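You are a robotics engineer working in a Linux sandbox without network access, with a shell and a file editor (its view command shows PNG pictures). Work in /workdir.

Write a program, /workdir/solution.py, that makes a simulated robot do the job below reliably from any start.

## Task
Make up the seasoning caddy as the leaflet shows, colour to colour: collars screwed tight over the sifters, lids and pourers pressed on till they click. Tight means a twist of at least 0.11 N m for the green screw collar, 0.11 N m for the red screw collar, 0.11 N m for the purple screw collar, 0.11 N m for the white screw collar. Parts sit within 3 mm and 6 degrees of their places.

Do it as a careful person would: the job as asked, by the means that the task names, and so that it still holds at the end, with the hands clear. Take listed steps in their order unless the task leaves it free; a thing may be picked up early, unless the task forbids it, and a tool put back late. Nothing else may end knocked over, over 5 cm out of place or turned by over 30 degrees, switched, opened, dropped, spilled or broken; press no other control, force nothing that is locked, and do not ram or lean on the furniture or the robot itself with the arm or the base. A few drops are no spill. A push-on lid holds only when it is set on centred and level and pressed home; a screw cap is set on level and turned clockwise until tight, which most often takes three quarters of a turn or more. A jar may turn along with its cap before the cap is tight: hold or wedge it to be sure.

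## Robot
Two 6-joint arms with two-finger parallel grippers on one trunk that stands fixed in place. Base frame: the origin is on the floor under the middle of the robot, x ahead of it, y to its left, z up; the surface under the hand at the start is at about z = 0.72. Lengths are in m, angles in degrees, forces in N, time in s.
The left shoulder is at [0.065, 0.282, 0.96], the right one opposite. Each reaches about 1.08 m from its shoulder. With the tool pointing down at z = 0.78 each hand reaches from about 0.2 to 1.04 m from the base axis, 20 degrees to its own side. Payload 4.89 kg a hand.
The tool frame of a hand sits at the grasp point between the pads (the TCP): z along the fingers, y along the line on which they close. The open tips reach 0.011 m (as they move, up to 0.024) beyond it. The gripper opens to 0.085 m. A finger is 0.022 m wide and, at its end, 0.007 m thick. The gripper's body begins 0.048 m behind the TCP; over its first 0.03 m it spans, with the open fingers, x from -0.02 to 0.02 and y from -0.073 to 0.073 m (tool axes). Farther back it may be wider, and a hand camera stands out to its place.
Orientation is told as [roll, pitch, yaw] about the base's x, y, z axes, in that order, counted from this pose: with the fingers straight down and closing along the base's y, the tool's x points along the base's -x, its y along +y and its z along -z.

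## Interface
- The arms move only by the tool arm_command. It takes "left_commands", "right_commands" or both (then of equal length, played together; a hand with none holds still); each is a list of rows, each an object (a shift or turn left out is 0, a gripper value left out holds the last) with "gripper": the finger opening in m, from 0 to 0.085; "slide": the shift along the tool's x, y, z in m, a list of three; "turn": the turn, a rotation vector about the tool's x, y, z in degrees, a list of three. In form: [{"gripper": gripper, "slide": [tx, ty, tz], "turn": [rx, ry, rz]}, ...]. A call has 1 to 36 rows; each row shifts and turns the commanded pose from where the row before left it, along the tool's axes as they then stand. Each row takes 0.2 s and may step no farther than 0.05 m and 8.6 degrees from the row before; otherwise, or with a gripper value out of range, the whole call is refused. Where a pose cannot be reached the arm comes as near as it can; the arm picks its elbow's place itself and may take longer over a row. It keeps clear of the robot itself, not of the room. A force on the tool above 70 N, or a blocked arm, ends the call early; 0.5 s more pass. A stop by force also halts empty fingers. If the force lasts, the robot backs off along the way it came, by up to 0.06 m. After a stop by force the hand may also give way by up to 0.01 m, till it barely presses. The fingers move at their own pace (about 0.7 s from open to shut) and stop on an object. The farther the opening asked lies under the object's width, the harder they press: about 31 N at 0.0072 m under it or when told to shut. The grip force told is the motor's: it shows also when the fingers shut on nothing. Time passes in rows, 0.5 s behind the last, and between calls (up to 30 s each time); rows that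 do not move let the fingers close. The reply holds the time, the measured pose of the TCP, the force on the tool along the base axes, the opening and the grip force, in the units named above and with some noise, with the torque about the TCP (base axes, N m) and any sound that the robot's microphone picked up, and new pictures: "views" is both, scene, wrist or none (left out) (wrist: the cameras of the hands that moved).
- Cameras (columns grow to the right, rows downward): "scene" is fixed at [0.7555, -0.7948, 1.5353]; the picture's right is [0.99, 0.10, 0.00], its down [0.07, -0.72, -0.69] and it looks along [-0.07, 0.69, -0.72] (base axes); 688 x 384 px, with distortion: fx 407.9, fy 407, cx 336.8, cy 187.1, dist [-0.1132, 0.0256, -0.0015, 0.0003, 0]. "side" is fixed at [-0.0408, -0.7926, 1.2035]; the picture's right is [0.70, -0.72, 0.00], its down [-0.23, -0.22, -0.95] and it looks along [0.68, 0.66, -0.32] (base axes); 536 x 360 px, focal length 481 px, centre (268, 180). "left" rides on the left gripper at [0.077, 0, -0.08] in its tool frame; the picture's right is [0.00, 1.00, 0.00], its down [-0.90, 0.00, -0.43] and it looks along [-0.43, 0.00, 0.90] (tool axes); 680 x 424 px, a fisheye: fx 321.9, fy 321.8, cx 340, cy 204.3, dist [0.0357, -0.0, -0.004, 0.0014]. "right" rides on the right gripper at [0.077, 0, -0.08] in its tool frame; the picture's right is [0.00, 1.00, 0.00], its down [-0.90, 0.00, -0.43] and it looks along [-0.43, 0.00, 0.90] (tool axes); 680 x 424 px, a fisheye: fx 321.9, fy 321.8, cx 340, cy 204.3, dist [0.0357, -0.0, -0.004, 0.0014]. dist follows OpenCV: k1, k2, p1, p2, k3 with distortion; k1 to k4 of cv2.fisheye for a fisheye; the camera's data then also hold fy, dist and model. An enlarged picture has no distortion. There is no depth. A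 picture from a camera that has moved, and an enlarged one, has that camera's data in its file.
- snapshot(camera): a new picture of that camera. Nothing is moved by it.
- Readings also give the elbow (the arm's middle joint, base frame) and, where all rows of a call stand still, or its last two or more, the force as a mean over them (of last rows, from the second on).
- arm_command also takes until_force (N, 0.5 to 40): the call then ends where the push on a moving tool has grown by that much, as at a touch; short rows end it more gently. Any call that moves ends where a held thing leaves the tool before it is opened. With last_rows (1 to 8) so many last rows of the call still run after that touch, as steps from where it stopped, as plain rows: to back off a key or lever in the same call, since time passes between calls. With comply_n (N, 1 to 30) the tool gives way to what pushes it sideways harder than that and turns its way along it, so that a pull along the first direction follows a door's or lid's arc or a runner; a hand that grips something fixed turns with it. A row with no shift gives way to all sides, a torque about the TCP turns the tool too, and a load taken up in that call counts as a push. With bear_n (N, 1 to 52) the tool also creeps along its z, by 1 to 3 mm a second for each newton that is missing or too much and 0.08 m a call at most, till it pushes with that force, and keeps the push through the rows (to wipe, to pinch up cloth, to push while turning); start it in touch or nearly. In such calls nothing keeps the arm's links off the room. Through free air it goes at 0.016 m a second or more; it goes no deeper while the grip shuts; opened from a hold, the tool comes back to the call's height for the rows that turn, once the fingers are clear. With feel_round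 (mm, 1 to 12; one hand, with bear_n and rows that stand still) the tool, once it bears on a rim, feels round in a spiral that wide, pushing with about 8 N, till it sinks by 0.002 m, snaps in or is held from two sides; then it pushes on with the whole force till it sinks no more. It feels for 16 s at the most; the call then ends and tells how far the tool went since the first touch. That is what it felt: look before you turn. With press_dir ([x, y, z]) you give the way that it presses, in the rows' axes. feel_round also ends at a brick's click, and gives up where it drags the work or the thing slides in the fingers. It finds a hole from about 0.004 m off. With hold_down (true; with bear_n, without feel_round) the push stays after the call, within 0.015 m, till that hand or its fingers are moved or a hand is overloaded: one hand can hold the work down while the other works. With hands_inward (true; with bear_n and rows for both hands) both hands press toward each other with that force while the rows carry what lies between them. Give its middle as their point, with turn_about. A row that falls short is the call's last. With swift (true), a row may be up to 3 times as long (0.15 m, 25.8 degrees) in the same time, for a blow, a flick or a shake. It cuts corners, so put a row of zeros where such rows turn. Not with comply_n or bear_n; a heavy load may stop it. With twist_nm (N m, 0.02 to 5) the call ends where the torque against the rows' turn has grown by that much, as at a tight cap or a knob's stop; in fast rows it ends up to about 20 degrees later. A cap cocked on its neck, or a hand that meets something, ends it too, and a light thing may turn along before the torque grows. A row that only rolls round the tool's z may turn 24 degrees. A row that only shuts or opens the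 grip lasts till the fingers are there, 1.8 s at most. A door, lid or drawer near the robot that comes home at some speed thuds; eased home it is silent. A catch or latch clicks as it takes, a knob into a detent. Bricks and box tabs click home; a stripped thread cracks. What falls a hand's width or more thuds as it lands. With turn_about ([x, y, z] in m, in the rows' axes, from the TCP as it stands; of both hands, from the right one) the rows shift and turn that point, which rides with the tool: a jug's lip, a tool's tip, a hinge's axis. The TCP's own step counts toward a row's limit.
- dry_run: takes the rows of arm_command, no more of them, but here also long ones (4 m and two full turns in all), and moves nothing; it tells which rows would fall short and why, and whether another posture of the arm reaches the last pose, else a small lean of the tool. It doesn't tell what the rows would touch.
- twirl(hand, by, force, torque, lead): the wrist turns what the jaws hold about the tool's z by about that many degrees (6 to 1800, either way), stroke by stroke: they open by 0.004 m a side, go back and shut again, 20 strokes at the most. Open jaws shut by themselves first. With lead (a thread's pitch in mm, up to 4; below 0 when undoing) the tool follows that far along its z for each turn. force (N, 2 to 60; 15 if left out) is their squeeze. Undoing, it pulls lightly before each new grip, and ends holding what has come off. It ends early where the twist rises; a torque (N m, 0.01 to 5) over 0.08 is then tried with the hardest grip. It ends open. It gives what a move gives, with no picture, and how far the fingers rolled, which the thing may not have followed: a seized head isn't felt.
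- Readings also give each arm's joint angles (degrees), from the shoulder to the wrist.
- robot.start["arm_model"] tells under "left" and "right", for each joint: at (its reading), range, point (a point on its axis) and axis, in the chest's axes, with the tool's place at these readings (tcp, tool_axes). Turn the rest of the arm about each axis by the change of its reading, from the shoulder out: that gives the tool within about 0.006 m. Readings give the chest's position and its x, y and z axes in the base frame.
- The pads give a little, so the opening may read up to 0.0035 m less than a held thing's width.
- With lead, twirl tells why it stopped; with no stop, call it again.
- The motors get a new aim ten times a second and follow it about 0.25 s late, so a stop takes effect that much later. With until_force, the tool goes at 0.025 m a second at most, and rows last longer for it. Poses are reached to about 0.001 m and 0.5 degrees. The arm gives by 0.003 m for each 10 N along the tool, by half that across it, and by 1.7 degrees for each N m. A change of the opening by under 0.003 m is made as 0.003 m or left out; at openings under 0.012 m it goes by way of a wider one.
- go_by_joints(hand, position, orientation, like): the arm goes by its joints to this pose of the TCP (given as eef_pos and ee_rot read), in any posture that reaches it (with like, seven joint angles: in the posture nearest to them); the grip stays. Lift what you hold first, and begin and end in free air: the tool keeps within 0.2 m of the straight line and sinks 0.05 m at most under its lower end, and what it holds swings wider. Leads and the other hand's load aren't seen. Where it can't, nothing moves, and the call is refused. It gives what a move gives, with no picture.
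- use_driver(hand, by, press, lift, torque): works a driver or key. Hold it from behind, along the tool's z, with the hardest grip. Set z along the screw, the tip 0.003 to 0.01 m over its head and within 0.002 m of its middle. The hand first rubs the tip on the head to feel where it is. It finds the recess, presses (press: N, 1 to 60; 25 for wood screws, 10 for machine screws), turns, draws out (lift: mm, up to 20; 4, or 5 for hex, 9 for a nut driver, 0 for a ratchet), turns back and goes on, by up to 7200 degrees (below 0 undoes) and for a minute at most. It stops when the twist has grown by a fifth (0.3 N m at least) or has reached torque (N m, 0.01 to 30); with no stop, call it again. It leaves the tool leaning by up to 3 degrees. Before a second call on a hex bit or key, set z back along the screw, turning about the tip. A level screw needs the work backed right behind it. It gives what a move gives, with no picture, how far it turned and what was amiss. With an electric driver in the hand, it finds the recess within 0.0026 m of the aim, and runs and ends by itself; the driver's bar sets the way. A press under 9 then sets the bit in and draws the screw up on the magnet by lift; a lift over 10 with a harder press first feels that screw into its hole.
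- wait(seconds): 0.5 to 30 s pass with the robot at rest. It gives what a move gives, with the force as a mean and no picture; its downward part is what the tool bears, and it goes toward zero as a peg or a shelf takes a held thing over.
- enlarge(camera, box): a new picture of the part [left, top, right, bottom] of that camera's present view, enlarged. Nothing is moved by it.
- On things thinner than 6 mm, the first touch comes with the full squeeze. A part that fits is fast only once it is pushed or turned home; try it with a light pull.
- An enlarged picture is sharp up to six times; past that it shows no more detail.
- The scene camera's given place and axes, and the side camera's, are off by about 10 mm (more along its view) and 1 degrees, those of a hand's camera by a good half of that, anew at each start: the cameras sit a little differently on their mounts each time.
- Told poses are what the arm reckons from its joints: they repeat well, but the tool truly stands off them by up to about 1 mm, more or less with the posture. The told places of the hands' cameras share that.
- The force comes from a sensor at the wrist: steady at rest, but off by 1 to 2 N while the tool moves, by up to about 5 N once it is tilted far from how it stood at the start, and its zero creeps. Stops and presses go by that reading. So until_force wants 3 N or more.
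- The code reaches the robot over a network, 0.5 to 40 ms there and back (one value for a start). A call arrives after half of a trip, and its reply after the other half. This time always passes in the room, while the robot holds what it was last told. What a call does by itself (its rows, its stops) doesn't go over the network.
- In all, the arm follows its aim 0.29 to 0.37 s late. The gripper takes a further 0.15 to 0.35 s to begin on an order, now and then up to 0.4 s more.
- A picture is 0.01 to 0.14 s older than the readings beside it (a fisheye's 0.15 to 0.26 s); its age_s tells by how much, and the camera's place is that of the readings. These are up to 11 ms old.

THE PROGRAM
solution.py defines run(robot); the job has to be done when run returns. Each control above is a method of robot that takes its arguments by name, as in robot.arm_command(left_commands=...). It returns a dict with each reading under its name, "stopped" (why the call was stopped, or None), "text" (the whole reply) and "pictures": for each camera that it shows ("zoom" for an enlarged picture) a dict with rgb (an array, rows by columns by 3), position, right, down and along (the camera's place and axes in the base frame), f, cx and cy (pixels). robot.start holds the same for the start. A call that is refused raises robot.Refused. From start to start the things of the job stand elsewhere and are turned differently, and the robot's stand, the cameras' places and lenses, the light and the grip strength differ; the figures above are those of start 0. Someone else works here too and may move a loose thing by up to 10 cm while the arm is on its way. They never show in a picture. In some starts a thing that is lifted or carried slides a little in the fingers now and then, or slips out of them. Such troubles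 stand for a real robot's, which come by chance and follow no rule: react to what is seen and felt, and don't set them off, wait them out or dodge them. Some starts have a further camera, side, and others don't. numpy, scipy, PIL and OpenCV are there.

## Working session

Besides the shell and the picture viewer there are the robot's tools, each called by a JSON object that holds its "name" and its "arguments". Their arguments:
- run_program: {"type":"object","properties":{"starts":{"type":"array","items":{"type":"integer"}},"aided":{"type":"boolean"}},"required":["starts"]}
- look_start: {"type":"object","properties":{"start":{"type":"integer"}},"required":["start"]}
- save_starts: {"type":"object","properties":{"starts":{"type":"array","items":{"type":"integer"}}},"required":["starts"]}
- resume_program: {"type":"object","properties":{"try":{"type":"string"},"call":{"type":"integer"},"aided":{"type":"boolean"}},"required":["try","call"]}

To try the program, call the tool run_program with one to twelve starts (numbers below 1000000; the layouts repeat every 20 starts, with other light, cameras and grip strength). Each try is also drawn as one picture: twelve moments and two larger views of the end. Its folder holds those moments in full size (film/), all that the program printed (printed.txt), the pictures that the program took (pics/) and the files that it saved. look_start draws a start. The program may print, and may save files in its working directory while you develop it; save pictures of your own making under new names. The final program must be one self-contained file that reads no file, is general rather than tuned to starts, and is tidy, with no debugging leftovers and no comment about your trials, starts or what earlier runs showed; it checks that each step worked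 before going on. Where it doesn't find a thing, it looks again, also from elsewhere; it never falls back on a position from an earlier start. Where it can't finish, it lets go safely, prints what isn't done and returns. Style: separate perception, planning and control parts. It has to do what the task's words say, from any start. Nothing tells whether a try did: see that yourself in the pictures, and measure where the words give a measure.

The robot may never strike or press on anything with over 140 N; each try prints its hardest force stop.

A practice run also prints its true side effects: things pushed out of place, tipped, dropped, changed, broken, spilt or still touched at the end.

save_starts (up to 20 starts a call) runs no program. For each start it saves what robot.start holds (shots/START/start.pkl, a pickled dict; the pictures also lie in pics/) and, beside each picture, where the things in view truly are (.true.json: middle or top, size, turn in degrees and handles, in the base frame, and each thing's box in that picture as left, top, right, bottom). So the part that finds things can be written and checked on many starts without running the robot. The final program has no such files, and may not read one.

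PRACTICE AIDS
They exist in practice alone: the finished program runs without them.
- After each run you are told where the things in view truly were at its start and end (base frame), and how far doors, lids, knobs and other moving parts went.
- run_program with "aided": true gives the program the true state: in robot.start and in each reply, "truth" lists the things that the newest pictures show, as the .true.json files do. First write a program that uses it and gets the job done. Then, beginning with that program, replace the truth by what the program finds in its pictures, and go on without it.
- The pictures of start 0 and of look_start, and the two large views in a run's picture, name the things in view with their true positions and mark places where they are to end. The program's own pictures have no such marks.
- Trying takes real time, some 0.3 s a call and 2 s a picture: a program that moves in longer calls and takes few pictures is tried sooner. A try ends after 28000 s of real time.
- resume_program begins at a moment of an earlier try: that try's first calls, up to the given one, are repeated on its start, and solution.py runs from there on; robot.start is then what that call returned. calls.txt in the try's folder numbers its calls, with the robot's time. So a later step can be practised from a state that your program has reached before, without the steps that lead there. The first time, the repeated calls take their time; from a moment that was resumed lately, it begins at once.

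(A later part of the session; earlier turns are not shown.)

{"name": "run_program", "arguments": {"starts": [56,57,58,59,60,61,62,63,64,65,66,67]}}

```text
start 56: the program ran to its end; ended at 1576 s after 936 calls; force stops 0; side effects: none; picture: runs/028_start56/film.png
truly, at the start (base frame, m): oak caddy middle [0.515, -0.15, 0.739], turned -90.0 degrees; oregano jar middle [0.28, -0.332, 0.763], turned -98.0 degrees; steel sifter middle [0.665, -0.174, 0.725], turned -30.0 degrees; chilli jar middle [0.432, -0.397, 0.763], turned -46.0 degrees; steel sifter middle [0.512, 0.114, 0.725], turned 105.0 degrees; garlic jar middle [0.676, -0.268, 0.763], turned -8.0 degrees; steel sifter middle [0.535, 0.21, 0.725], turned 13.0 degrees; parmesan jar middle [0.32, -0.132, 0.763], turned -87.0 degrees; steel sifter middle [0.658, 0.2, 0.725], turned -18.0 degrees; oil cruet middle [0.531, -0.405, 0.783], turned 175.0 degrees; vinegar cruet middle [0.65, -0.423, 0.783], turned -105.0 degrees; green screw collar middle [0.347, 0.117, 0.731], turned 67.0 degrees; green shaker lid middle [0.449, 0.064, 0.725], turned 98.0 degrees; red screw collar middle [0.622, 0.123, 0.731], turned 144.0 degrees; red shaker lid middle [0.545, 0.05, 0.725], turned -97.0 degrees; purple screw collar middle [0.681, -0.035, 0.731], turned 179.0 degrees
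truly, at the end (base frame, m): oak caddy middle [0.54, -0.232, 0.739], turned -91.0 degrees; oregano jar middle [0.5, -0.149, 0.773], turned -91.0 degrees; steel sifter middle [0.58, -0.315, 0.813], turned -32.0 degrees; chilli jar middle [0.498, -0.313, 0.773], turned -1.0 degrees; steel sifter middle [0.581, -0.15, 0.813], turned 89.0 degrees; garlic jar middle [0.582, -0.15, 0.773], turned 0.0 degrees; steel sifter middle [0.499, -0.313, 0.813], turned -33.0 degrees; parmesan jar middle [0.58, -0.314, 0.773], turned -92.0 degrees; steel sifter middle [0.5, -0.15, 0.813], turned -33.0 degrees; oil cruet middle [0.531, -0.405, 0.783], turned 175.0 degrees; vinegar cruet middle [0.535, 0.063, 0.783], turned -140.0 degrees; green screw collar middle [0.5, -0.149, 0.817], turned -8.0 degrees; green shaker lid middle [0.5, -0.149, 0.827], turned 82.0 degrees; red screw collar middle [0.498, -0.313, 0.817], turned 54.0 degrees; red shaker lid middle [0.498, -0.313, 0.827], turned -127.0 degrees; purple screw collar middle [0.582, -0.15, 0.817], turned 175.0 degrees
Trying again: the brown cruet did not go into its place.
Trying again: the brown cruet did not go into its place.
Trying again: the brown cruet did not go into its place.
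Trying again: the brown cruet did not go into its place.
Trying again: the brown cruet did not go into its place.
Trying again: the brown cruet did not come down on the table.
Trying again: the brown cruet did not go into its place.
Trying again: the brown cruet did not go into its place.
Giving up: every attempt at the brown place's cruet has failed.
Not done: cruet (brown), cruet (yellow), pourer (brown), pourer (yellow).

start 57: the program ran to its end; ended at 1686 s after 1078 calls; force stops 0; side effects: none; picture: runs/028_start57/film.png
truly, at the start (base frame, m): oak caddy middle [0.515, -0.15, 0.739], turned -90.0 degrees; oregano jar middle [0.525, -0.343, 0.763], turned -3.0 degrees; steel sifter middle [0.807, 0.131, 0.725], turned -138.0 degrees; chilli jar middle [0.374, -0.493, 0.763], turned 5.0 degrees; steel sifter middle [0.604, 0.056, 0.725], turned 96.0 degrees; garlic jar middle [0.658, -0.471, 0.763], turned 176.0 degrees; steel sifter middle [0.884, 0.144, 0.725], turned 129.0 degrees; parmesan jar middle [0.286, -0.241, 0.763], turned 167.0 degrees; steel sifter middle [0.668, 0.206, 0.725], turned -20.0 degrees; oil cruet middle [0.537, -0.474, 0.783], turned 27.0 degrees; vinegar cruet middle [0.38, -0.399, 0.783], turned 31.0 degrees; green screw collar middle [0.482, 0.11, 0.731], turned 13.0 degrees; green shaker lid middle [0.488, 0.198, 0.725], turned -72.0 degrees; red screw collar middle [0.415, 0.217, 0.731], turned 64.0 degrees; red shaker lid middle [0.666, -0.137, 0.725], turned -76.0 degrees; purple screw collar middle [0.646, -0.334, 0.731], turned 89.0 degrees
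truly, at the end (base frame, m): oak caddy middle [0.515, -0.151, 0.739], turned -91.0 degrees; oregano jar middle [0.476, -0.068, 0.773], turned -1.0 degrees; steel sifter middle [0.474, -0.232, 0.813], turned -127.0 degrees; chilli jar middle [0.473, -0.232, 0.773], turned -91.0 degrees; steel sifter middle [0.554, -0.234, 0.813], turned 66.0 degrees; garlic jar middle [0.558, -0.069, 0.773], turned 177.0 degrees; steel sifter middle [0.477, -0.068, 0.813], turned 67.0 degrees; parmesan jar middle [0.555, -0.233, 0.773], turned 179.0 degrees; steel sifter middle [0.559, -0.069, 0.813], turned -37.0 degrees; oil cruet middle [0.474, -0.15, 0.793], turned -1.0 degrees; vinegar cruet middle [0.557, -0.152, 0.793], turned 89.0 degrees; green screw collar middle [0.476, -0.068, 0.817], turned -70.0 degrees; green shaker lid middle [0.476, -0.068, 0.827], turned -89.0 degrees; red screw collar middle [0.473, -0.232, 0.817], turned -34.0 degrees; red shaker lid middle [0.473, -0.232, 0.827], turned -77.0 degrees; purple screw collar middle [0.558, -0.069, 0.817], turned 33.0 degrees
Trying again: the white jar is not where it was.
Trying again: the right arm was stopped: stopped in row 7 (right hand): the held thing left the tool; the commanded pose is now the measured one.
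Trying again: the right arm was stopped: stopped in row 2 (right hand): the held thing left the tool; the commanded pose is now the measured one.
The caddy is made up.

start 58: the program ran to its end; ended at 1531 s after 908 calls; force stops 0; side effects: none; picture: runs/028_start58/film.png
truly, at the start (base frame, m): oak caddy middle [0.565, -0.15, 0.739], turned -90.0 degrees; oregano jar middle [0.706, -0.252, 0.763], turned -131.0 degrees; steel sifter middle [0.411, 0.072, 0.725], turned 176.0 degrees; chilli jar middle [0.499, -0.467, 0.763], turned -74.0 degrees; steel sifter middle [0.651, 0.053, 0.725], turned 150.0 degrees; garlic jar middle [0.552, -0.36, 0.763], turned 124.0 degrees; steel sifter middle [0.762, 0.158, 0.725], turned 77.0 degrees; parmesan jar middle [0.386, -0.316, 0.763], turned -54.0 degrees; steel sifter middle [0.619, 0.12, 0.725], turned -133.0 degrees; oil cruet middle [0.664, -0.417, 0.783], turned -92.0 degrees; vinegar cruet middle [0.755, -0.457, 0.783], turned -102.0 degrees; green screw collar middle [0.583, 0.195, 0.731], turned -85.0 degrees; green shaker lid middle [0.482, 0.131, 0.725], turned 51.0 degrees; red screw collar middle [0.554, 0.039, 0.731], turned 65.0 degrees; red shaker lid middle [0.664, 0.213, 0.725], turned -144.0 degrees; purple screw collar middle [0.726, 0.083, 0.731], turned -7.0 degrees
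truly, at the end (base frame, m): oak caddy middle [0.565, -0.15, 0.739], turned -90.0 degrees; oregano jar middle [0.525, -0.068, 0.773], turned 178.0 degrees; steel sifter middle [0.606, -0.231, 0.813], turned 132.0 degrees; chilli jar middle [0.523, -0.231, 0.773], turned -91.0 degrees; steel sifter middle [0.524, -0.231, 0.813], turned 119.0 degrees; garlic jar middle [0.607, -0.068, 0.773], turned 89.0 degrees; steel sifter middle [0.524, -0.068, 0.813], turned 46.0 degrees; parmesan jar middle [0.606, -0.232, 0.773], turned -90.0 degrees; steel sifter middle [0.607, -0.068, 0.813], turned -148.0 degrees; oil cruet middle [0.524, -0.15, 0.793], turned -90.0 degrees; vinegar cruet middle [0.606, -0.151, 0.793], turned 0.0 degrees; green screw collar middle [0.525, -0.068, 0.817], turned -150.0 degrees; green shaker lid middle [0.525, -0.068, 0.827], turned 35.0 degrees; red screw collar middle [0.523, -0.231, 0.817], turned 48.0 degrees; red shaker lid middle [0.523, -0.231, 0.828], turned -175.0 degrees; purple screw collar middle [0.607, -0.068, 0.817], turned -68.0 degrees
The caddy is made up.

start 59: the program ran to its end; ended at 1285 s after 857 calls; force stops 0; side effects: none; picture: runs/028_start59/film.png
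truly, at the start (base frame, m): oak caddy middle [0.565, -0.15, 0.739], turned -90.0 degrees; oregano jar middle [0.501, -0.329, 0.763], turned -114.0 degrees; steel sifter middle [0.425, -0.102, 0.725], turned 64.0 degrees; chilli jar middle [0.58, -0.386, 0.763], turned 83.0 degrees; steel sifter middle [0.568, 0.045, 0.725], turned -29.0 degrees; garlic jar middle [0.7, -0.387, 0.763], turned 90.0 degrees; steel sifter middle [0.405, -0.031, 0.725], turned -45.0 degrees; parmesan jar middle [0.386, -0.382, 0.763], turned -39.0 degrees; steel sifter middle [0.561, 0.117, 0.725], turned -155.0 degrees; oil cruet middle [0.372, -0.298, 0.783], turned -177.0 degrees; vinegar cruet middle [0.808, -0.439, 0.783], turned -95.0 degrees; green screw collar middle [0.87, 0.151, 0.731], turned 84.0 degrees; green shaker lid middle [0.72, -0.089, 0.725], turned -124.0 degrees; red screw collar middle [0.483, 0.202, 0.731], turned 78.0 degrees; red shaker lid middle [0.501, 0.044, 0.725], turned -3.0 degrees; purple screw collar middle [0.721, 0.169, 0.731], turned -22.0 degrees
truly, at the end (base frame, m): oak caddy middle [0.565, -0.15, 0.739], turned -90.0 degrees; oregano jar middle [0.525, -0.068, 0.773], turned 178.0 degrees; steel sifter middle [0.605, -0.232, 0.813], turned 47.0 degrees; chilli jar middle [0.523, -0.232, 0.773], turned 90.0 degrees; steel sifter middle [0.607, -0.068, 0.813], turned -47.0 degrees; garlic jar middle [0.606, -0.069, 0.773], turned 89.0 degrees; steel sifter middle [0.524, -0.231, 0.813], turned -74.0 degrees; parmesan jar middle [0.605, -0.232, 0.773], turned -2.0 degrees; steel sifter middle [0.524, -0.067, 0.813], turned -172.0 degrees; oil cruet middle [0.372, -0.298, 0.783], turned -177.0 degrees; vinegar cruet middle [0.808,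 -0.439, 0.783], turned -95.0 degrees; green screw collar middle [0.525, -0.068, 0.817], turned -49.0 degrees; green shaker lid middle [0.72, -0.089, 0.725], turned -124.0 degrees; red screw collar middle [0.523, -0.232, 0.817], turned -21.0 degrees; red shaker lid middle [0.523, -0.232, 0.829], turned -122.0 degrees; purple screw collar middle [0.606, -0.069, 0.817], turned -98.0 degrees
Trying again: the left arm was stopped: stopped in row 7 (left hand): the held thing left the tool; the commanded pose is now the measured one.
Trying again: the red lid did not go into its place.
Trying again: the red lid did not go into its place.
Trying again: the red lid did not go into its place.
Trying again: the red lid did not go into its place.
Trying again: the red lid did not go into its place.
Trying again: the red lid did not go into its place.
Trying again: the red lid did not go into its place.
Trying again: the red lid did not go into its place.
Giving up: every attempt at the red place's lid has failed.
Not done: lid (red), lid (green), cruet (brown), cruet (yellow), pourer (brown), pourer (yellow).

start 60: the program ran to its end; ended at 1649 s after 1097 calls; force stops 0; side effects: none; picture: runs/028_start60/film.png
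truly, at the start (base frame, m): oak caddy middle [0.615, -0.1, 0.739], turned -90.0 degrees; oregano jar middle [0.474, -0.22, 0.763], turned 74.0 degrees; steel sifter middle [0.673, 0.199, 0.725], turned -31.0 degrees; chilli jar middle [0.753, -0.336, 0.763], turned -19.0 degrees; steel sifter middle [0.442, -0.01, 0.725], turned -55.0 degrees; garlic jar middle [0.773, -0.208, 0.763], turned -98.0 degrees; steel sifter middle [0.853, 0.234, 0.725], turned 13.0 degrees; parmesan jar middle [0.769, -0.082, 0.763], turned -13.0 degrees; steel sifter middle [0.7, 0.275, 0.725], turned -127.0 degrees; oil cruet middle [0.651, -0.412, 0.783], turned 179.0 degrees; vinegar cruet middle [0.879, -0.443, 0.783], turned -153.0 degrees; green screw collar middle [0.686, 0.127, 0.731], turned 156.0 degrees; green shaker lid middle [0.481, 0.203, 0.725], turned -156.0 degrees; red screw collar middle [0.512, 0.094, 0.731], turned 78.0 degrees; red shaker lid middle [0.863, 0.153, 0.725], turned 10.0 degrees; purple screw collar middle [0.597, 0.083, 0.731], turned 55.0 degrees
truly, at the end (base frame, m): oak caddy middle [0.615, -0.1, 0.739], turned -90.0 degrees; oregano jar middle [0.575, -0.017, 0.773], turned 88.0 degrees; steel sifter middle [0.656, -0.182, 0.813], turned -62.0 degrees; chilli jar middle [0.574, -0.182, 0.773], turned 0.0 degrees; steel sifter middle [0.573, -0.182, 0.813], turned -70.0 degrees; garlic jar middle [0.656, -0.018, 0.773], turned -90.0 degrees; steel sifter middle [0.574, -0.018, 0.813], turned 11.0 degrees; parmesan jar middle [0.656, -0.182, 0.773], turned 0.0 degrees; steel sifter middle [0.656, -0.019, 0.813], turned 160.0 degrees; oil cruet middle [0.574, -0.1, 0.793], turned 180.0 degrees; vinegar cruet middle [0.657, -0.1, 0.793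], turned -91.0 degrees; green screw collar middle [0.575, -0.017, 0.817], turned 104.0 degrees; green shaker lid middle [0.575, -0.017, 0.827], turned -172.0 degrees; red screw collar middle [0.574, -0.182, 0.817], turned -1.0 degrees; red shaker lid middle [0.574, -0.182, 0.827], turned -109.0 degrees; purple screw collar middle [0.656, -0.018, 0.817], turned 83.0 degrees
Trying again: the sifter did not go into its place.
Trying again: the sifter did not go into its place.
Trying again: the sifter did not go into its place.
The caddy is made up.

start 61: the program ran to its end; ended at 431 s after 264 calls; force stops 0; side effects: none; picture: runs/028_start61/film.png
truly, at the start (base frame, m): oak caddy middle [0.665, -0.1, 0.739], turned -90.0 degrees; oregano jar middle [0.509, -0.171, 0.763], turned -132.0 degrees; steel sifter middle [0.729, 0.093, 0.725], turned -150.0 degrees; chilli jar middle [0.631, -0.427, 0.763], turned 154.0 degrees; steel sifter middle [0.791, 0.102, 0.725], turned -91.0 degrees; garlic jar middle [0.742, -0.393, 0.763], turned 24.0 degrees; steel sifter middle [0.4, 0.161, 0.725], turned 86.0 degrees; parmesan jar middle [0.487, -0.046, 0.763], turned 34.0 degrees; steel sifter middle [0.803, 0.039, 0.725], turned 78.0 degrees; oil cruet middle [0.438, -0.296, 0.783], turned -63.0 degrees; vinegar cruet middle [0.818, -0.302, 0.783], turned -52.0 degrees; green screw collar middle [0.737, 0.219, 0.731], turned 100.0 degrees; green shaker lid middle [0.639, 0.196, 0.725], turned -162.0 degrees; red screw collar middle [0.544, 0.112, 0.731], turned -89.0 degrees; red shaker lid middle [0.474, 0.042, 0.725], turned -47.0 degrees; purple screw collar middle [0.826, -0.158, 0.731], turned 92.0 degrees
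truly, at the end (base frame, m): oak caddy middle [0.665, -0.1, 0.739], turned -90.0 degrees; oregano jar middle [0.509, -0.171, 0.763], turned -132.0 degrees; steel sifter middle [0.729, 0.093, 0.725], turned -150.0 degrees; chilli jar middle [0.423, -0.077, 0.744], turned 35.0 degrees; steel sifter middle [0.791, 0.102, 0.725], turned -91.0 degrees; garlic jar middle [0.706, -0.018, 0.773], turned 0.0 degrees; steel sifter middle [0.4, 0.161, 0.725], turned 86.0 degrees; parmesan jar middle [0.705, -0.182, 0.773], turned 0.0 degrees; steel sifter middle [0.803, 0.039, 0.725], turned 78.0 degrees; oil cruet middle [0.438, -0.296, 0.783], turned -63.0 degrees; vinegar cruet middle [0.818, -0.302, 0.783], turned -52.0 degrees; green screw collar middle [0.737, 0.219, 0.731], turned 100.0 degrees; green shaker lid middle [0.639, 0.196, 0.725], turned -162.0 degrees; red screw collar middle [0.544, 0.112, 0.731], turned -89.0 degrees; red shaker lid middle [0.474, 0.042, 0.725], turned -47.0 degrees; purple screw collar middle [0.826, -0.158, 0.731], turned 92.0 degrees
Trying again: the right arm was stopped: stopped in row 6 (right hand): the held thing left the tool; the commanded pose is now the measured one.
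Trying again: the red jar did not come down on the table.
Trying again: the red jar did not come down on the table.
Trying again: the red jar did not come down on the table.
Trying again: the red jar did not come down on the table.
Trying again: the red jar did not come down on the table.
Trying again: the red jar did not come down on the table.
Trying again: the red jar did not come down on the table.
Giving up: every attempt at the red place's jar has failed.
Not done: jar (red), jar (green), sifter (white), sifter (purple), sifter (red), sifter (green), collar (white), collar (purple), collar (red), collar (green), lid (white), lid (purple), lid (red), lid (green), cruet (brown), cruet (yellow), pourer (brown), pourer (yellow).

start 62: the program ran to its end; ended at 1408 s after 926 calls; force stops 0; side effects: none; picture: runs/028_start62/film.png
truly, at the start (base frame, m): oak caddy middle [0.615, -0.2, 0.739], turned -90.0 degrees; oregano jar middle [0.452, -0.121, 0.763], turned 14.0 degrees; steel sifter middle [0.76, -0.218, 0.725], turned 86.0 degrees; chilli jar middle [0.443, -0.213, 0.763], turned -85.0 degrees; steel sifter middle [0.761, -0.088, 0.725], turned 91.0 degrees; garlic jar middle [0.627, -0.436, 0.763], turned 13.0 degrees; steel sifter middle [0.362, 0.083, 0.725], turned -121.0 degrees; parmesan jar middle [0.456, -0.457, 0.763], turned -126.0 degrees; steel sifter middle [0.621, -0.023, 0.725], turned 99.0 degrees; oil cruet middle [0.722, -0.517, 0.783], turned 164.0 degrees; vinegar cruet middle [0.75, -0.399, 0.783], turned -72.0 degrees; green screw collar middle [0.85, 0.087, 0.731], turned -2.0 degrees; green shaker lid middle [0.763, 0.066, 0.725], turned 138.0 degrees; red screw collar middle [0.449, 0.034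, 0.731], turned -100.0 degrees; red shaker lid middle [0.687, 0.14, 0.725], turned 125.0 degrees; purple screw collar middle [0.715, -0.019, 0.731], turned 56.0 degrees
truly, at the end (base frame, m): oak caddy middle [0.615, -0.2, 0.739], turned -90.0 degrees; oregano jar middle [0.574, -0.118, 0.773], turned 0.0 degrees; steel sifter middle [0.573, -0.282, 0.813], turned 145.0 degrees; chilli jar middle [0.574, -0.282, 0.773], turned 180.0 degrees; steel sifter middle [0.574, -0.118, 0.813], turned 77.0 degrees; garlic jar middle [0.656, -0.118, 0.773], turned 0.0 degrees; steel sifter middle [0.656, -0.118, 0.813], turned -151.0 degrees; parmesan jar middle [0.656, -0.281, 0.773], turned -90.0 degrees; steel sifter middle [0.655, -0.281, 0.813], turned -173.0 degrees; oil cruet middle [0.574, -0.2, 0.793], turned 180.0 degrees; vinegar cruet middle [0.657, -0.2, 0.793], turned 1.0 degrees; green screw collar middle [0.574, -0.118, 0.817], turned -94.0 degrees; green shaker lid middle [0.574, -0.118, 0.827], turned 138.0 degrees; red screw collar middle [0.574, -0.282, 0.817], turned 165.0 degrees; red shaker lid middle [0.574, -0.282, 0.827], turned 94.0 degrees; purple screw collar middle [0.656, -0.118, 0.817], turned -6.0 degrees
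The caddy is made up.

start 63: the program ran to its end; ended at 1548 s after 961 calls; force stops 0; side effects: none; picture: runs/028_start63/film.png
truly, at the start (base frame, m): oak caddy middle [0.615, -0.1, 0.739], turned -90.0 degrees; oregano jar middle [0.391, -0.239, 0.763], turned -134.0 degrees; steel sifter middle [0.454, -0.115, 0.725], turned -76.0 degrees; chilli jar middle [0.658, -0.285, 0.763], turned 29.0 degrees; steel sifter middle [0.333, 0.099, 0.725], turned 69.0 degrees; garlic jar middle [0.519, -0.28, 0.763], turned -143.0 degrees; steel sifter middle [0.722, 0.18, 0.725], turned 97.0 degrees; parmesan jar middle [0.551, -0.431, 0.763], turned 78.0 degrees; steel sifter middle [0.81, 0.179, 0.725], turned 96.0 degrees; oil cruet middle [0.688, -0.431, 0.783], turned 134.0 degrees; vinegar cruet middle [0.738, -0.32, 0.783], turned -71.0 degrees; green screw collar middle [0.402, 0.211, 0.731], turned 35.0 degrees; green shaker lid middle [0.584, 0.16, 0.725], turned -155.0 degrees; red screw collar middle [0.502, 0.261, 0.731], turned 90.0 degrees; red shaker lid middle [0.744, 0.102, 0.725], turned 29.0 degrees; purple screw collar middle [0.775, 0.026, 0.731], turned 162.0 degrees
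truly, at the end (base frame, m): oak caddy middle [0.615, -0.1, 0.739], turned -90.0 degrees; oregano jar middle [0.574, -0.018, 0.773], turned 179.0 degrees; steel sifter middle [0.574, -0.018, 0.813], turned -78.0 degrees; chilli jar middle [0.574, -0.182, 0.773], turned -90.0 degrees; steel sifter middle [0.656, -0.182, 0.813], turned 22.0 degrees; garlic jar middle [0.656, -0.018, 0.773], turned 180.0 degrees; steel sifter middle [0.656, -0.018, 0.813], turned 82.0 degrees; parmesan jar middle [0.656, -0.182, 0.773], turned 88.0 degrees; steel sifter middle [0.573, -0.182, 0.813], turned 50.0 degrees; oil cruet middle [0.574, -0.1, 0.793], turned -180.0 degrees; vinegar cruet middle [0.656, -0.1, 0.793], turned 0.0 degrees; green screw collar middle [0.574, -0.018, 0.817], turned 19.0 degrees; green shaker lid middle [0.574, -0.018, 0.828], turned -155.0 degrees; red screw collar middle [0.574, -0.182, 0.817], turned -3.0 degrees; red shaker lid middle [0.574, -0.182, 0.827], turned 29.0 degrees; purple screw collar middle [0.656, -0.018, 0.817], turned 98.0 degrees
Trying again: the left arm was stopped: stopped in row 12 (left hand): the held thing left the tool; the commanded pose is now the measured one.
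Trying again: the right arm was stopped: stopped in row 7 (right hand): the held thing left the tool; the commanded pose is now the measured one.
The caddy is made up.

start 64: the program ran to its end; ended at 1657 s after 1058 calls; force stops 0; side effects: none; picture: runs/028_start64/film.png
truly, at the start (base frame, m): oak caddy middle [0.516, -0.091, 0.739], turned -88.0 degrees; oregano jar middle [0.367, -0.385, 0.763], turned 124.0 degrees; steel sifter middle [0.244, 0.109, 0.725], turned 8.0 degrees; chilli jar middle [0.749, -0.368, 0.763], turned 72.0 degrees; steel sifter middle [0.566, 0.1, 0.725], turned 82.0 degrees; garlic jar middle [0.301, -0.279, 0.763], turned 86.0 degrees; steel sifter middle [0.352, 0.046, 0.725], turned 124.0 degrees; parmesan jar middle [0.504, -0.362, 0.763], turned -58.0 degrees; steel sifter middle [0.447, 0.1, 0.725], turned -10.0 degrees; oil cruet middle [0.601, -0.391, 0.783], turned -107.0 degrees; vinegar cruet middle [0.321, -0.158, 0.783], turned -138.0 degrees; green screw collar middle [0.349, 0.165, 0.731], turned -159.0 degrees; green shaker lid middle [0.636, 0.158, 0.725], turned 0.0 degrees; red screw collar middle [0.444, 0.195, 0.731], turned 82.0 degrees; red shaker lid middle [0.605, 0.233, 0.725], turned -44.0 degrees; purple screw collar middle [0.835, 0.186, 0.731], turned 48.0 degrees
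truly, at the end (base frame, m): oak caddy middle [0.516, -0.091, 0.739], turned -88.0 degrees; oregano jar middle [0.473, -0.01, 0.773], turned 91.0 degrees; steel sifter middle [0.559, -0.171, 0.813], turned -35.0 degrees; chilli jar middle [0.477, -0.174, 0.773], turned -90.0 degrees; steel sifter middle [0.554, -0.008, 0.813], turned 82.0 degrees; garlic jar middle [0.555, -0.008, 0.773], turned -179.0 degrees; steel sifter middle [0.473, -0.01, 0.813], turned 110.0 degrees; parmesan jar middle [0.559, -0.171, 0.773], turned -88.0 degrees; steel sifter middle [0.478, -0.175, 0.813], turned -41.0 degrees; oil cruet middle [0.475, -0.092, 0.793], turned -89.0 degrees; vinegar cruet middle [0.557, -0.089, 0.793], turned -89.0 degrees; green screw collar middle [0.473, -0.01, 0.817], turned -173.0 degrees; green shaker lid middle [0.473, -0.01, 0.828], turned 2.0 degrees; red screw collar middle [0.477, -0.174, 0.817], turned -13.0 degrees; red shaker lid middle [0.477, -0.174, 0.827], turned -57.0 degrees; purple screw collar middle [0.555, -0.008, 0.817], turned -76.0 degrees
The caddy is made up.

start 65: the program ran to its end; ended at 1723 s after 1037 calls; force stops 0; side effects: none; picture: runs/028_start65/film.png
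truly, at the start (base frame, m): oak caddy middle [0.679, -0.126, 0.739], turned -85.0 degrees; oregano jar middle [0.483, -0.177, 0.763], turned 13.0 degrees; steel sifter middle [0.746, 0.102, 0.725], turned 55.0 degrees; chilli jar middle [0.513, -0.331, 0.763], turned -80.0 degrees; steel sifter middle [0.612, 0.254, 0.725], turned -139.0 degrees; garlic jar middle [0.825, -0.166, 0.763], turned -102.0 degrees; steel sifter middle [0.929, 0.207, 0.725], turned -110.0 degrees; parmesan jar middle [0.527, -0.09, 0.763], turned 60.0 degrees; steel sifter middle [0.86, 0.216, 0.725], turned 108.0 degrees; oil cruet middle [0.632, -0.347, 0.783], turned 51.0 degrees; vinegar cruet middle [0.81, -0.351, 0.783], turned -156.0 degrees; green screw collar middle [0.779, 0.236, 0.731], turned -51.0 degrees; green shaker lid middle [0.676, 0.293, 0.725], turned 90.0 degrees; red screw collar middle [0.515, 0.133, 0.731], turned -69.0 degrees; red shaker lid middle [0.678, 0.082, 0.725], turned -76.0 degrees; purple screw collar middle [0.822, 0.028, 0.731], turned 2.0 degrees
truly, at the end (base frame, m): oak caddy middle [0.679, -0.126, 0.739], turned -86.0 degrees; oregano jar middle [0.631, -0.047, 0.773], turned 4.0 degrees; steel sifter middle [0.726, -0.204, 0.813], turned 50.0 degrees; chilli jar middle [0.644, -0.211, 0.773], turned -85.0 degrees; steel sifter middle [0.713, -0.04, 0.813], turned -150.0 degrees; garlic jar middle [0.714, -0.04, 0.773], turned -86.0 degrees; steel sifter middle [0.631, -0.048, 0.813], turned -90.0 degrees; parmesan jar middle [0.727, -0.204, 0.773], turned 5.0 degrees; steel sifter middle [0.644, -0.212, 0.813], turned 68.0 degrees; oil cruet middle [0.637, -0.129, 0.793], turned 4.0 degrees; vinegar cruet middle [0.72, -0.123,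 0.793], turned -86.0 degrees; green screw collar middle [0.631, -0.047, 0.817], turned -139.0 degrees; green shaker lid middle [0.631, -0.047, 0.827], turned 64.0 degrees; red screw collar middle [0.644, -0.211, 0.817], turned -101.0 degrees; red shaker lid middle [0.644, -0.211, 0.828], turned -102.0 degrees; purple screw collar middle [0.714, -0.04, 0.817], turned -88.0 degrees
Traceback (most recent call last):
  File "solution.py", line 2366, in withdraw
    hover_over(cell, 'collar', colour, 0); arm.close_on(round_collar(cell, colour, 0.0)); T = []
                                                        ~~~~~~~~~~~~^^^^^^^^^^^^^^^^^^^
  File "solution.py", line 2107, in round_collar
    raise Setback(f"no room for the fingers round the {collar}")
<run_path>.Setback: no room for the fingers round the white collar
The caddy is made up.

start 66: the program ran to its end; ended at 839 s after 587 calls; force stops 0; side effects: none; picture: runs/028_start66/film.png
truly, at the start (base frame, m): oak caddy middle [0.612, -0.044, 0.739], turned -89.0 degrees; oregano jar middle [0.43, -0.236, 0.763], turned -88.0 degrees; steel sifter middle [0.682, 0.212, 0.725], turned -87.0 degrees; chilli jar middle [0.756, -0.172, 0.763], turned 98.0 degrees; steel sifter middle [0.934, 0.295, 0.725], turned -36.0 degrees; garlic jar middle [0.635, -0.269, 0.763], turned -25.0 degrees; steel sifter middle [0.616, 0.219, 0.725], turned 100.0 degrees; parmesan jar middle [0.441, -0.106, 0.763], turned -5.0 degrees; steel sifter middle [0.712, 0.273, 0.725], turned -70.0 degrees; oil cruet middle [0.506, -0.364, 0.783], turned -57.0 degrees; vinegar cruet middle [0.763, -0.365, 0.783], turned 173.0 degrees; green screw collar middle [0.383, 0.16, 0.731], turned 72.0 degrees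; green shaker lid middle [0.494, 0.167, 0.725], turned 84.0 degrees; red screw collar middle [0.615, 0.138, 0.731], turned 103.0 degrees; red shaker lid middle [0.53, 0.264, 0.725], turned 145.0 degrees; purple screw collar middle [0.758, -0.051, 0.731], turned 33.0 degrees
truly, at the end (base frame, m): oak caddy middle [0.612, -0.044, 0.739], turned -89.0 degrees; oregano jar middle [0.569, 0.038, 0.773], turned -179.0 degrees; steel sifter middle [0.651, 0.039, 0.813], turned -101.0 degrees; chilli jar middle [0.571, -0.126, 0.773], turned 90.0 degrees; steel sifter middle [0.45, 0.075, 0.734], turned -46.0 degrees; garlic jar middle [0.651, 0.038, 0.773], turned 1.0 degrees; steel sifter middle [0.653, -0.125, 0.813], turned 111.0 degrees; parmesan jar middle [0.653, -0.125, 0.773], turned 1.0 degrees; steel sifter middle [0.603, -0.07, 0.763], turned 110.0 degrees; oil cruet middle [0.506, -0.364, 0.783], turned -57.0 degrees; vinegar cruet middle [0.763, -0.365, 0.783], turned 173.0 degrees; green screw collar middle [0.383, 0.16, 0.731], turned 72.0 degrees; green shaker lid middle [0.494, 0.167, 0.725], turned 84.0 degrees; red screw collar middle [0.615, 0.138, 0.731], turned 103.0 degrees; red shaker lid middle [0.53, 0.264, 0.725], turned 145.0 degrees; purple screw collar middle [0.758, -0.051, 0.731], turned 33.0 degrees
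Trying again: the right arm was stopped: stopped in row 6 (right hand): the held thing left the tool; the commanded pose is now the measured one.
Trying again: the right arm was stopped: stopped in row 14 (right hand): the held thing left the tool; the commanded pose is now the measured one.
Trying again: the right arm was stopped: stopped in row 7 (right hand): the held thing left the tool; the commanded pose is now the measured one.
Trying again: the sifter is not where it was.
Trying again: the left arm was stopped: stopped in row 6 (left hand): the held thing left the tool; the commanded pose is now the measured one.
Giving up: no sifter for the red place is to be seen.
Not done: sifter (red), sifter (green), collar (white), collar (purple), collar (red), collar (green), lid (white), lid (purple), lid (red), lid (green), cruet (brown), cruet (yellow), pourer (brown), pourer (yellow).

start 67: the program ran to its end; ended at 1536 s after 969 calls; force stops 0; side effects: none; picture: runs/028_start67/film.png
truly, at the start (base frame, m): oak caddy middle [0.442, -0.205, 0.739], turned -21.0 degrees; oregano jar middle [0.657, -0.33, 0.763], turned 86.0 degrees; steel sifter middle [0.794, 0.093, 0.725], turned -178.0 degrees; chilli jar middle [0.454, -0.54, 0.763], turned 13.0 degrees; steel sifter middle [0.849, 0.117, 0.725], turned -178.0 degrees; garlic jar middle [0.395, -0.418, 0.763], turned 146.0 degrees; steel sifter middle [0.564, 0.047, 0.725], turned 52.0 degrees; parmesan jar middle [0.523, -0.45, 0.763], turned -102.0 degrees; steel sifter middle [0.656, 0.083, 0.725], turned -99.0 degrees; oil cruet middle [0.754, -0.505, 0.783], turned -22.0 degrees; vinegar cruet middle [0.711, -0.41, 0.783], turned -102.0 degrees; green screw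 collar middle [0.681, -0.085, 0.731], turned 161.0 degrees; green shaker lid middle [0.462, -0.009, 0.725], turned -18.0 degrees; red screw collar middle [0.506, 0.118, 0.731], turned -79.0 degrees; red shaker lid middle [0.397, 0.067, 0.725], turned 15.0 degrees; purple screw collar middle [0.378, -0.031, 0.731], turned 96.0 degrees
truly, at the end (base frame, m): oak caddy middle [0.442, -0.205, 0.739], turned -22.0 degrees; oregano jar middle [0.349, -0.212, 0.773], turned 158.0 degrees; steel sifter middle [0.349, -0.212, 0.813], turned -127.0 degrees; chilli jar middle [0.503, -0.273, 0.773], turned 67.0 degrees; steel sifter middle [0.503, -0.273, 0.813], turned 130.0 degrees; garlic jar middle [0.381, -0.136, 0.773], turned -113.0 degrees; steel sifter middle [0.533, -0.197, 0.813], turned 30.0 degrees; parmesan jar middle [0.533, -0.197, 0.773], turned -23.0 degrees; steel sifter middle [0.381, -0.137, 0.813], turned -107.0 degrees; oil cruet middle [0.426, -0.243, 0.793], turned 68.0 degrees; vinegar cruet middle [0.457, -0.167, 0.793], turned -111.0 degrees; green screw collar middle [0.349, -0.212, 0.817], turned 104.0 degrees; green shaker lid middle [0.349, -0.212, 0.827], turned -24.0 degrees; red screw collar middle [0.503, -0.273, 0.817], turned -126.0 degrees; red shaker lid middle [0.503, -0.273, 0.828], turned -21.0 degrees; purple screw collar middle [0.381, -0.136, 0.817], turned 24.0 degrees
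Trying again: the right arm was stopped: stopped in row 3 (right hand): the held thing left the tool; the commanded pose is now the measured one.
Trying again: the right arm was stopped: stopped in row 5 (right hand): the held thing left the tool; the commanded pose is now the measured one.
The caddy is made up.
```

```bash
cd /workdir; ls runs | tail -30; wc -l src/*.py
```

```text
026_start12
026_start13
026_start14
026_start15
026_start17
026_start18
027_start44
027_start45
027_start46
027_start47
027_start48
027_start49
027_start50
027_start51
027_start52
027_start53
027_start54
027_start55
028_start56
028_start57
028_start58
028_start59
028_start60
028_start61
028_start62
028_start63
028_start64
028_start65
028_start66
028_start67
    16 src/00_head.py
   248 src/10_things.py
   239 src/20_views.py
   148 src/30_caddy.py
   340 src/40_detect.py
   418 src/50_plan.py
   193 src/60_arm.py
    60 src/65_cell.py
   206 src/70_look.py
    93 src/75_handle.py
   189 src/80_seat.py
    98 src/90_job.py
  2248 total
```

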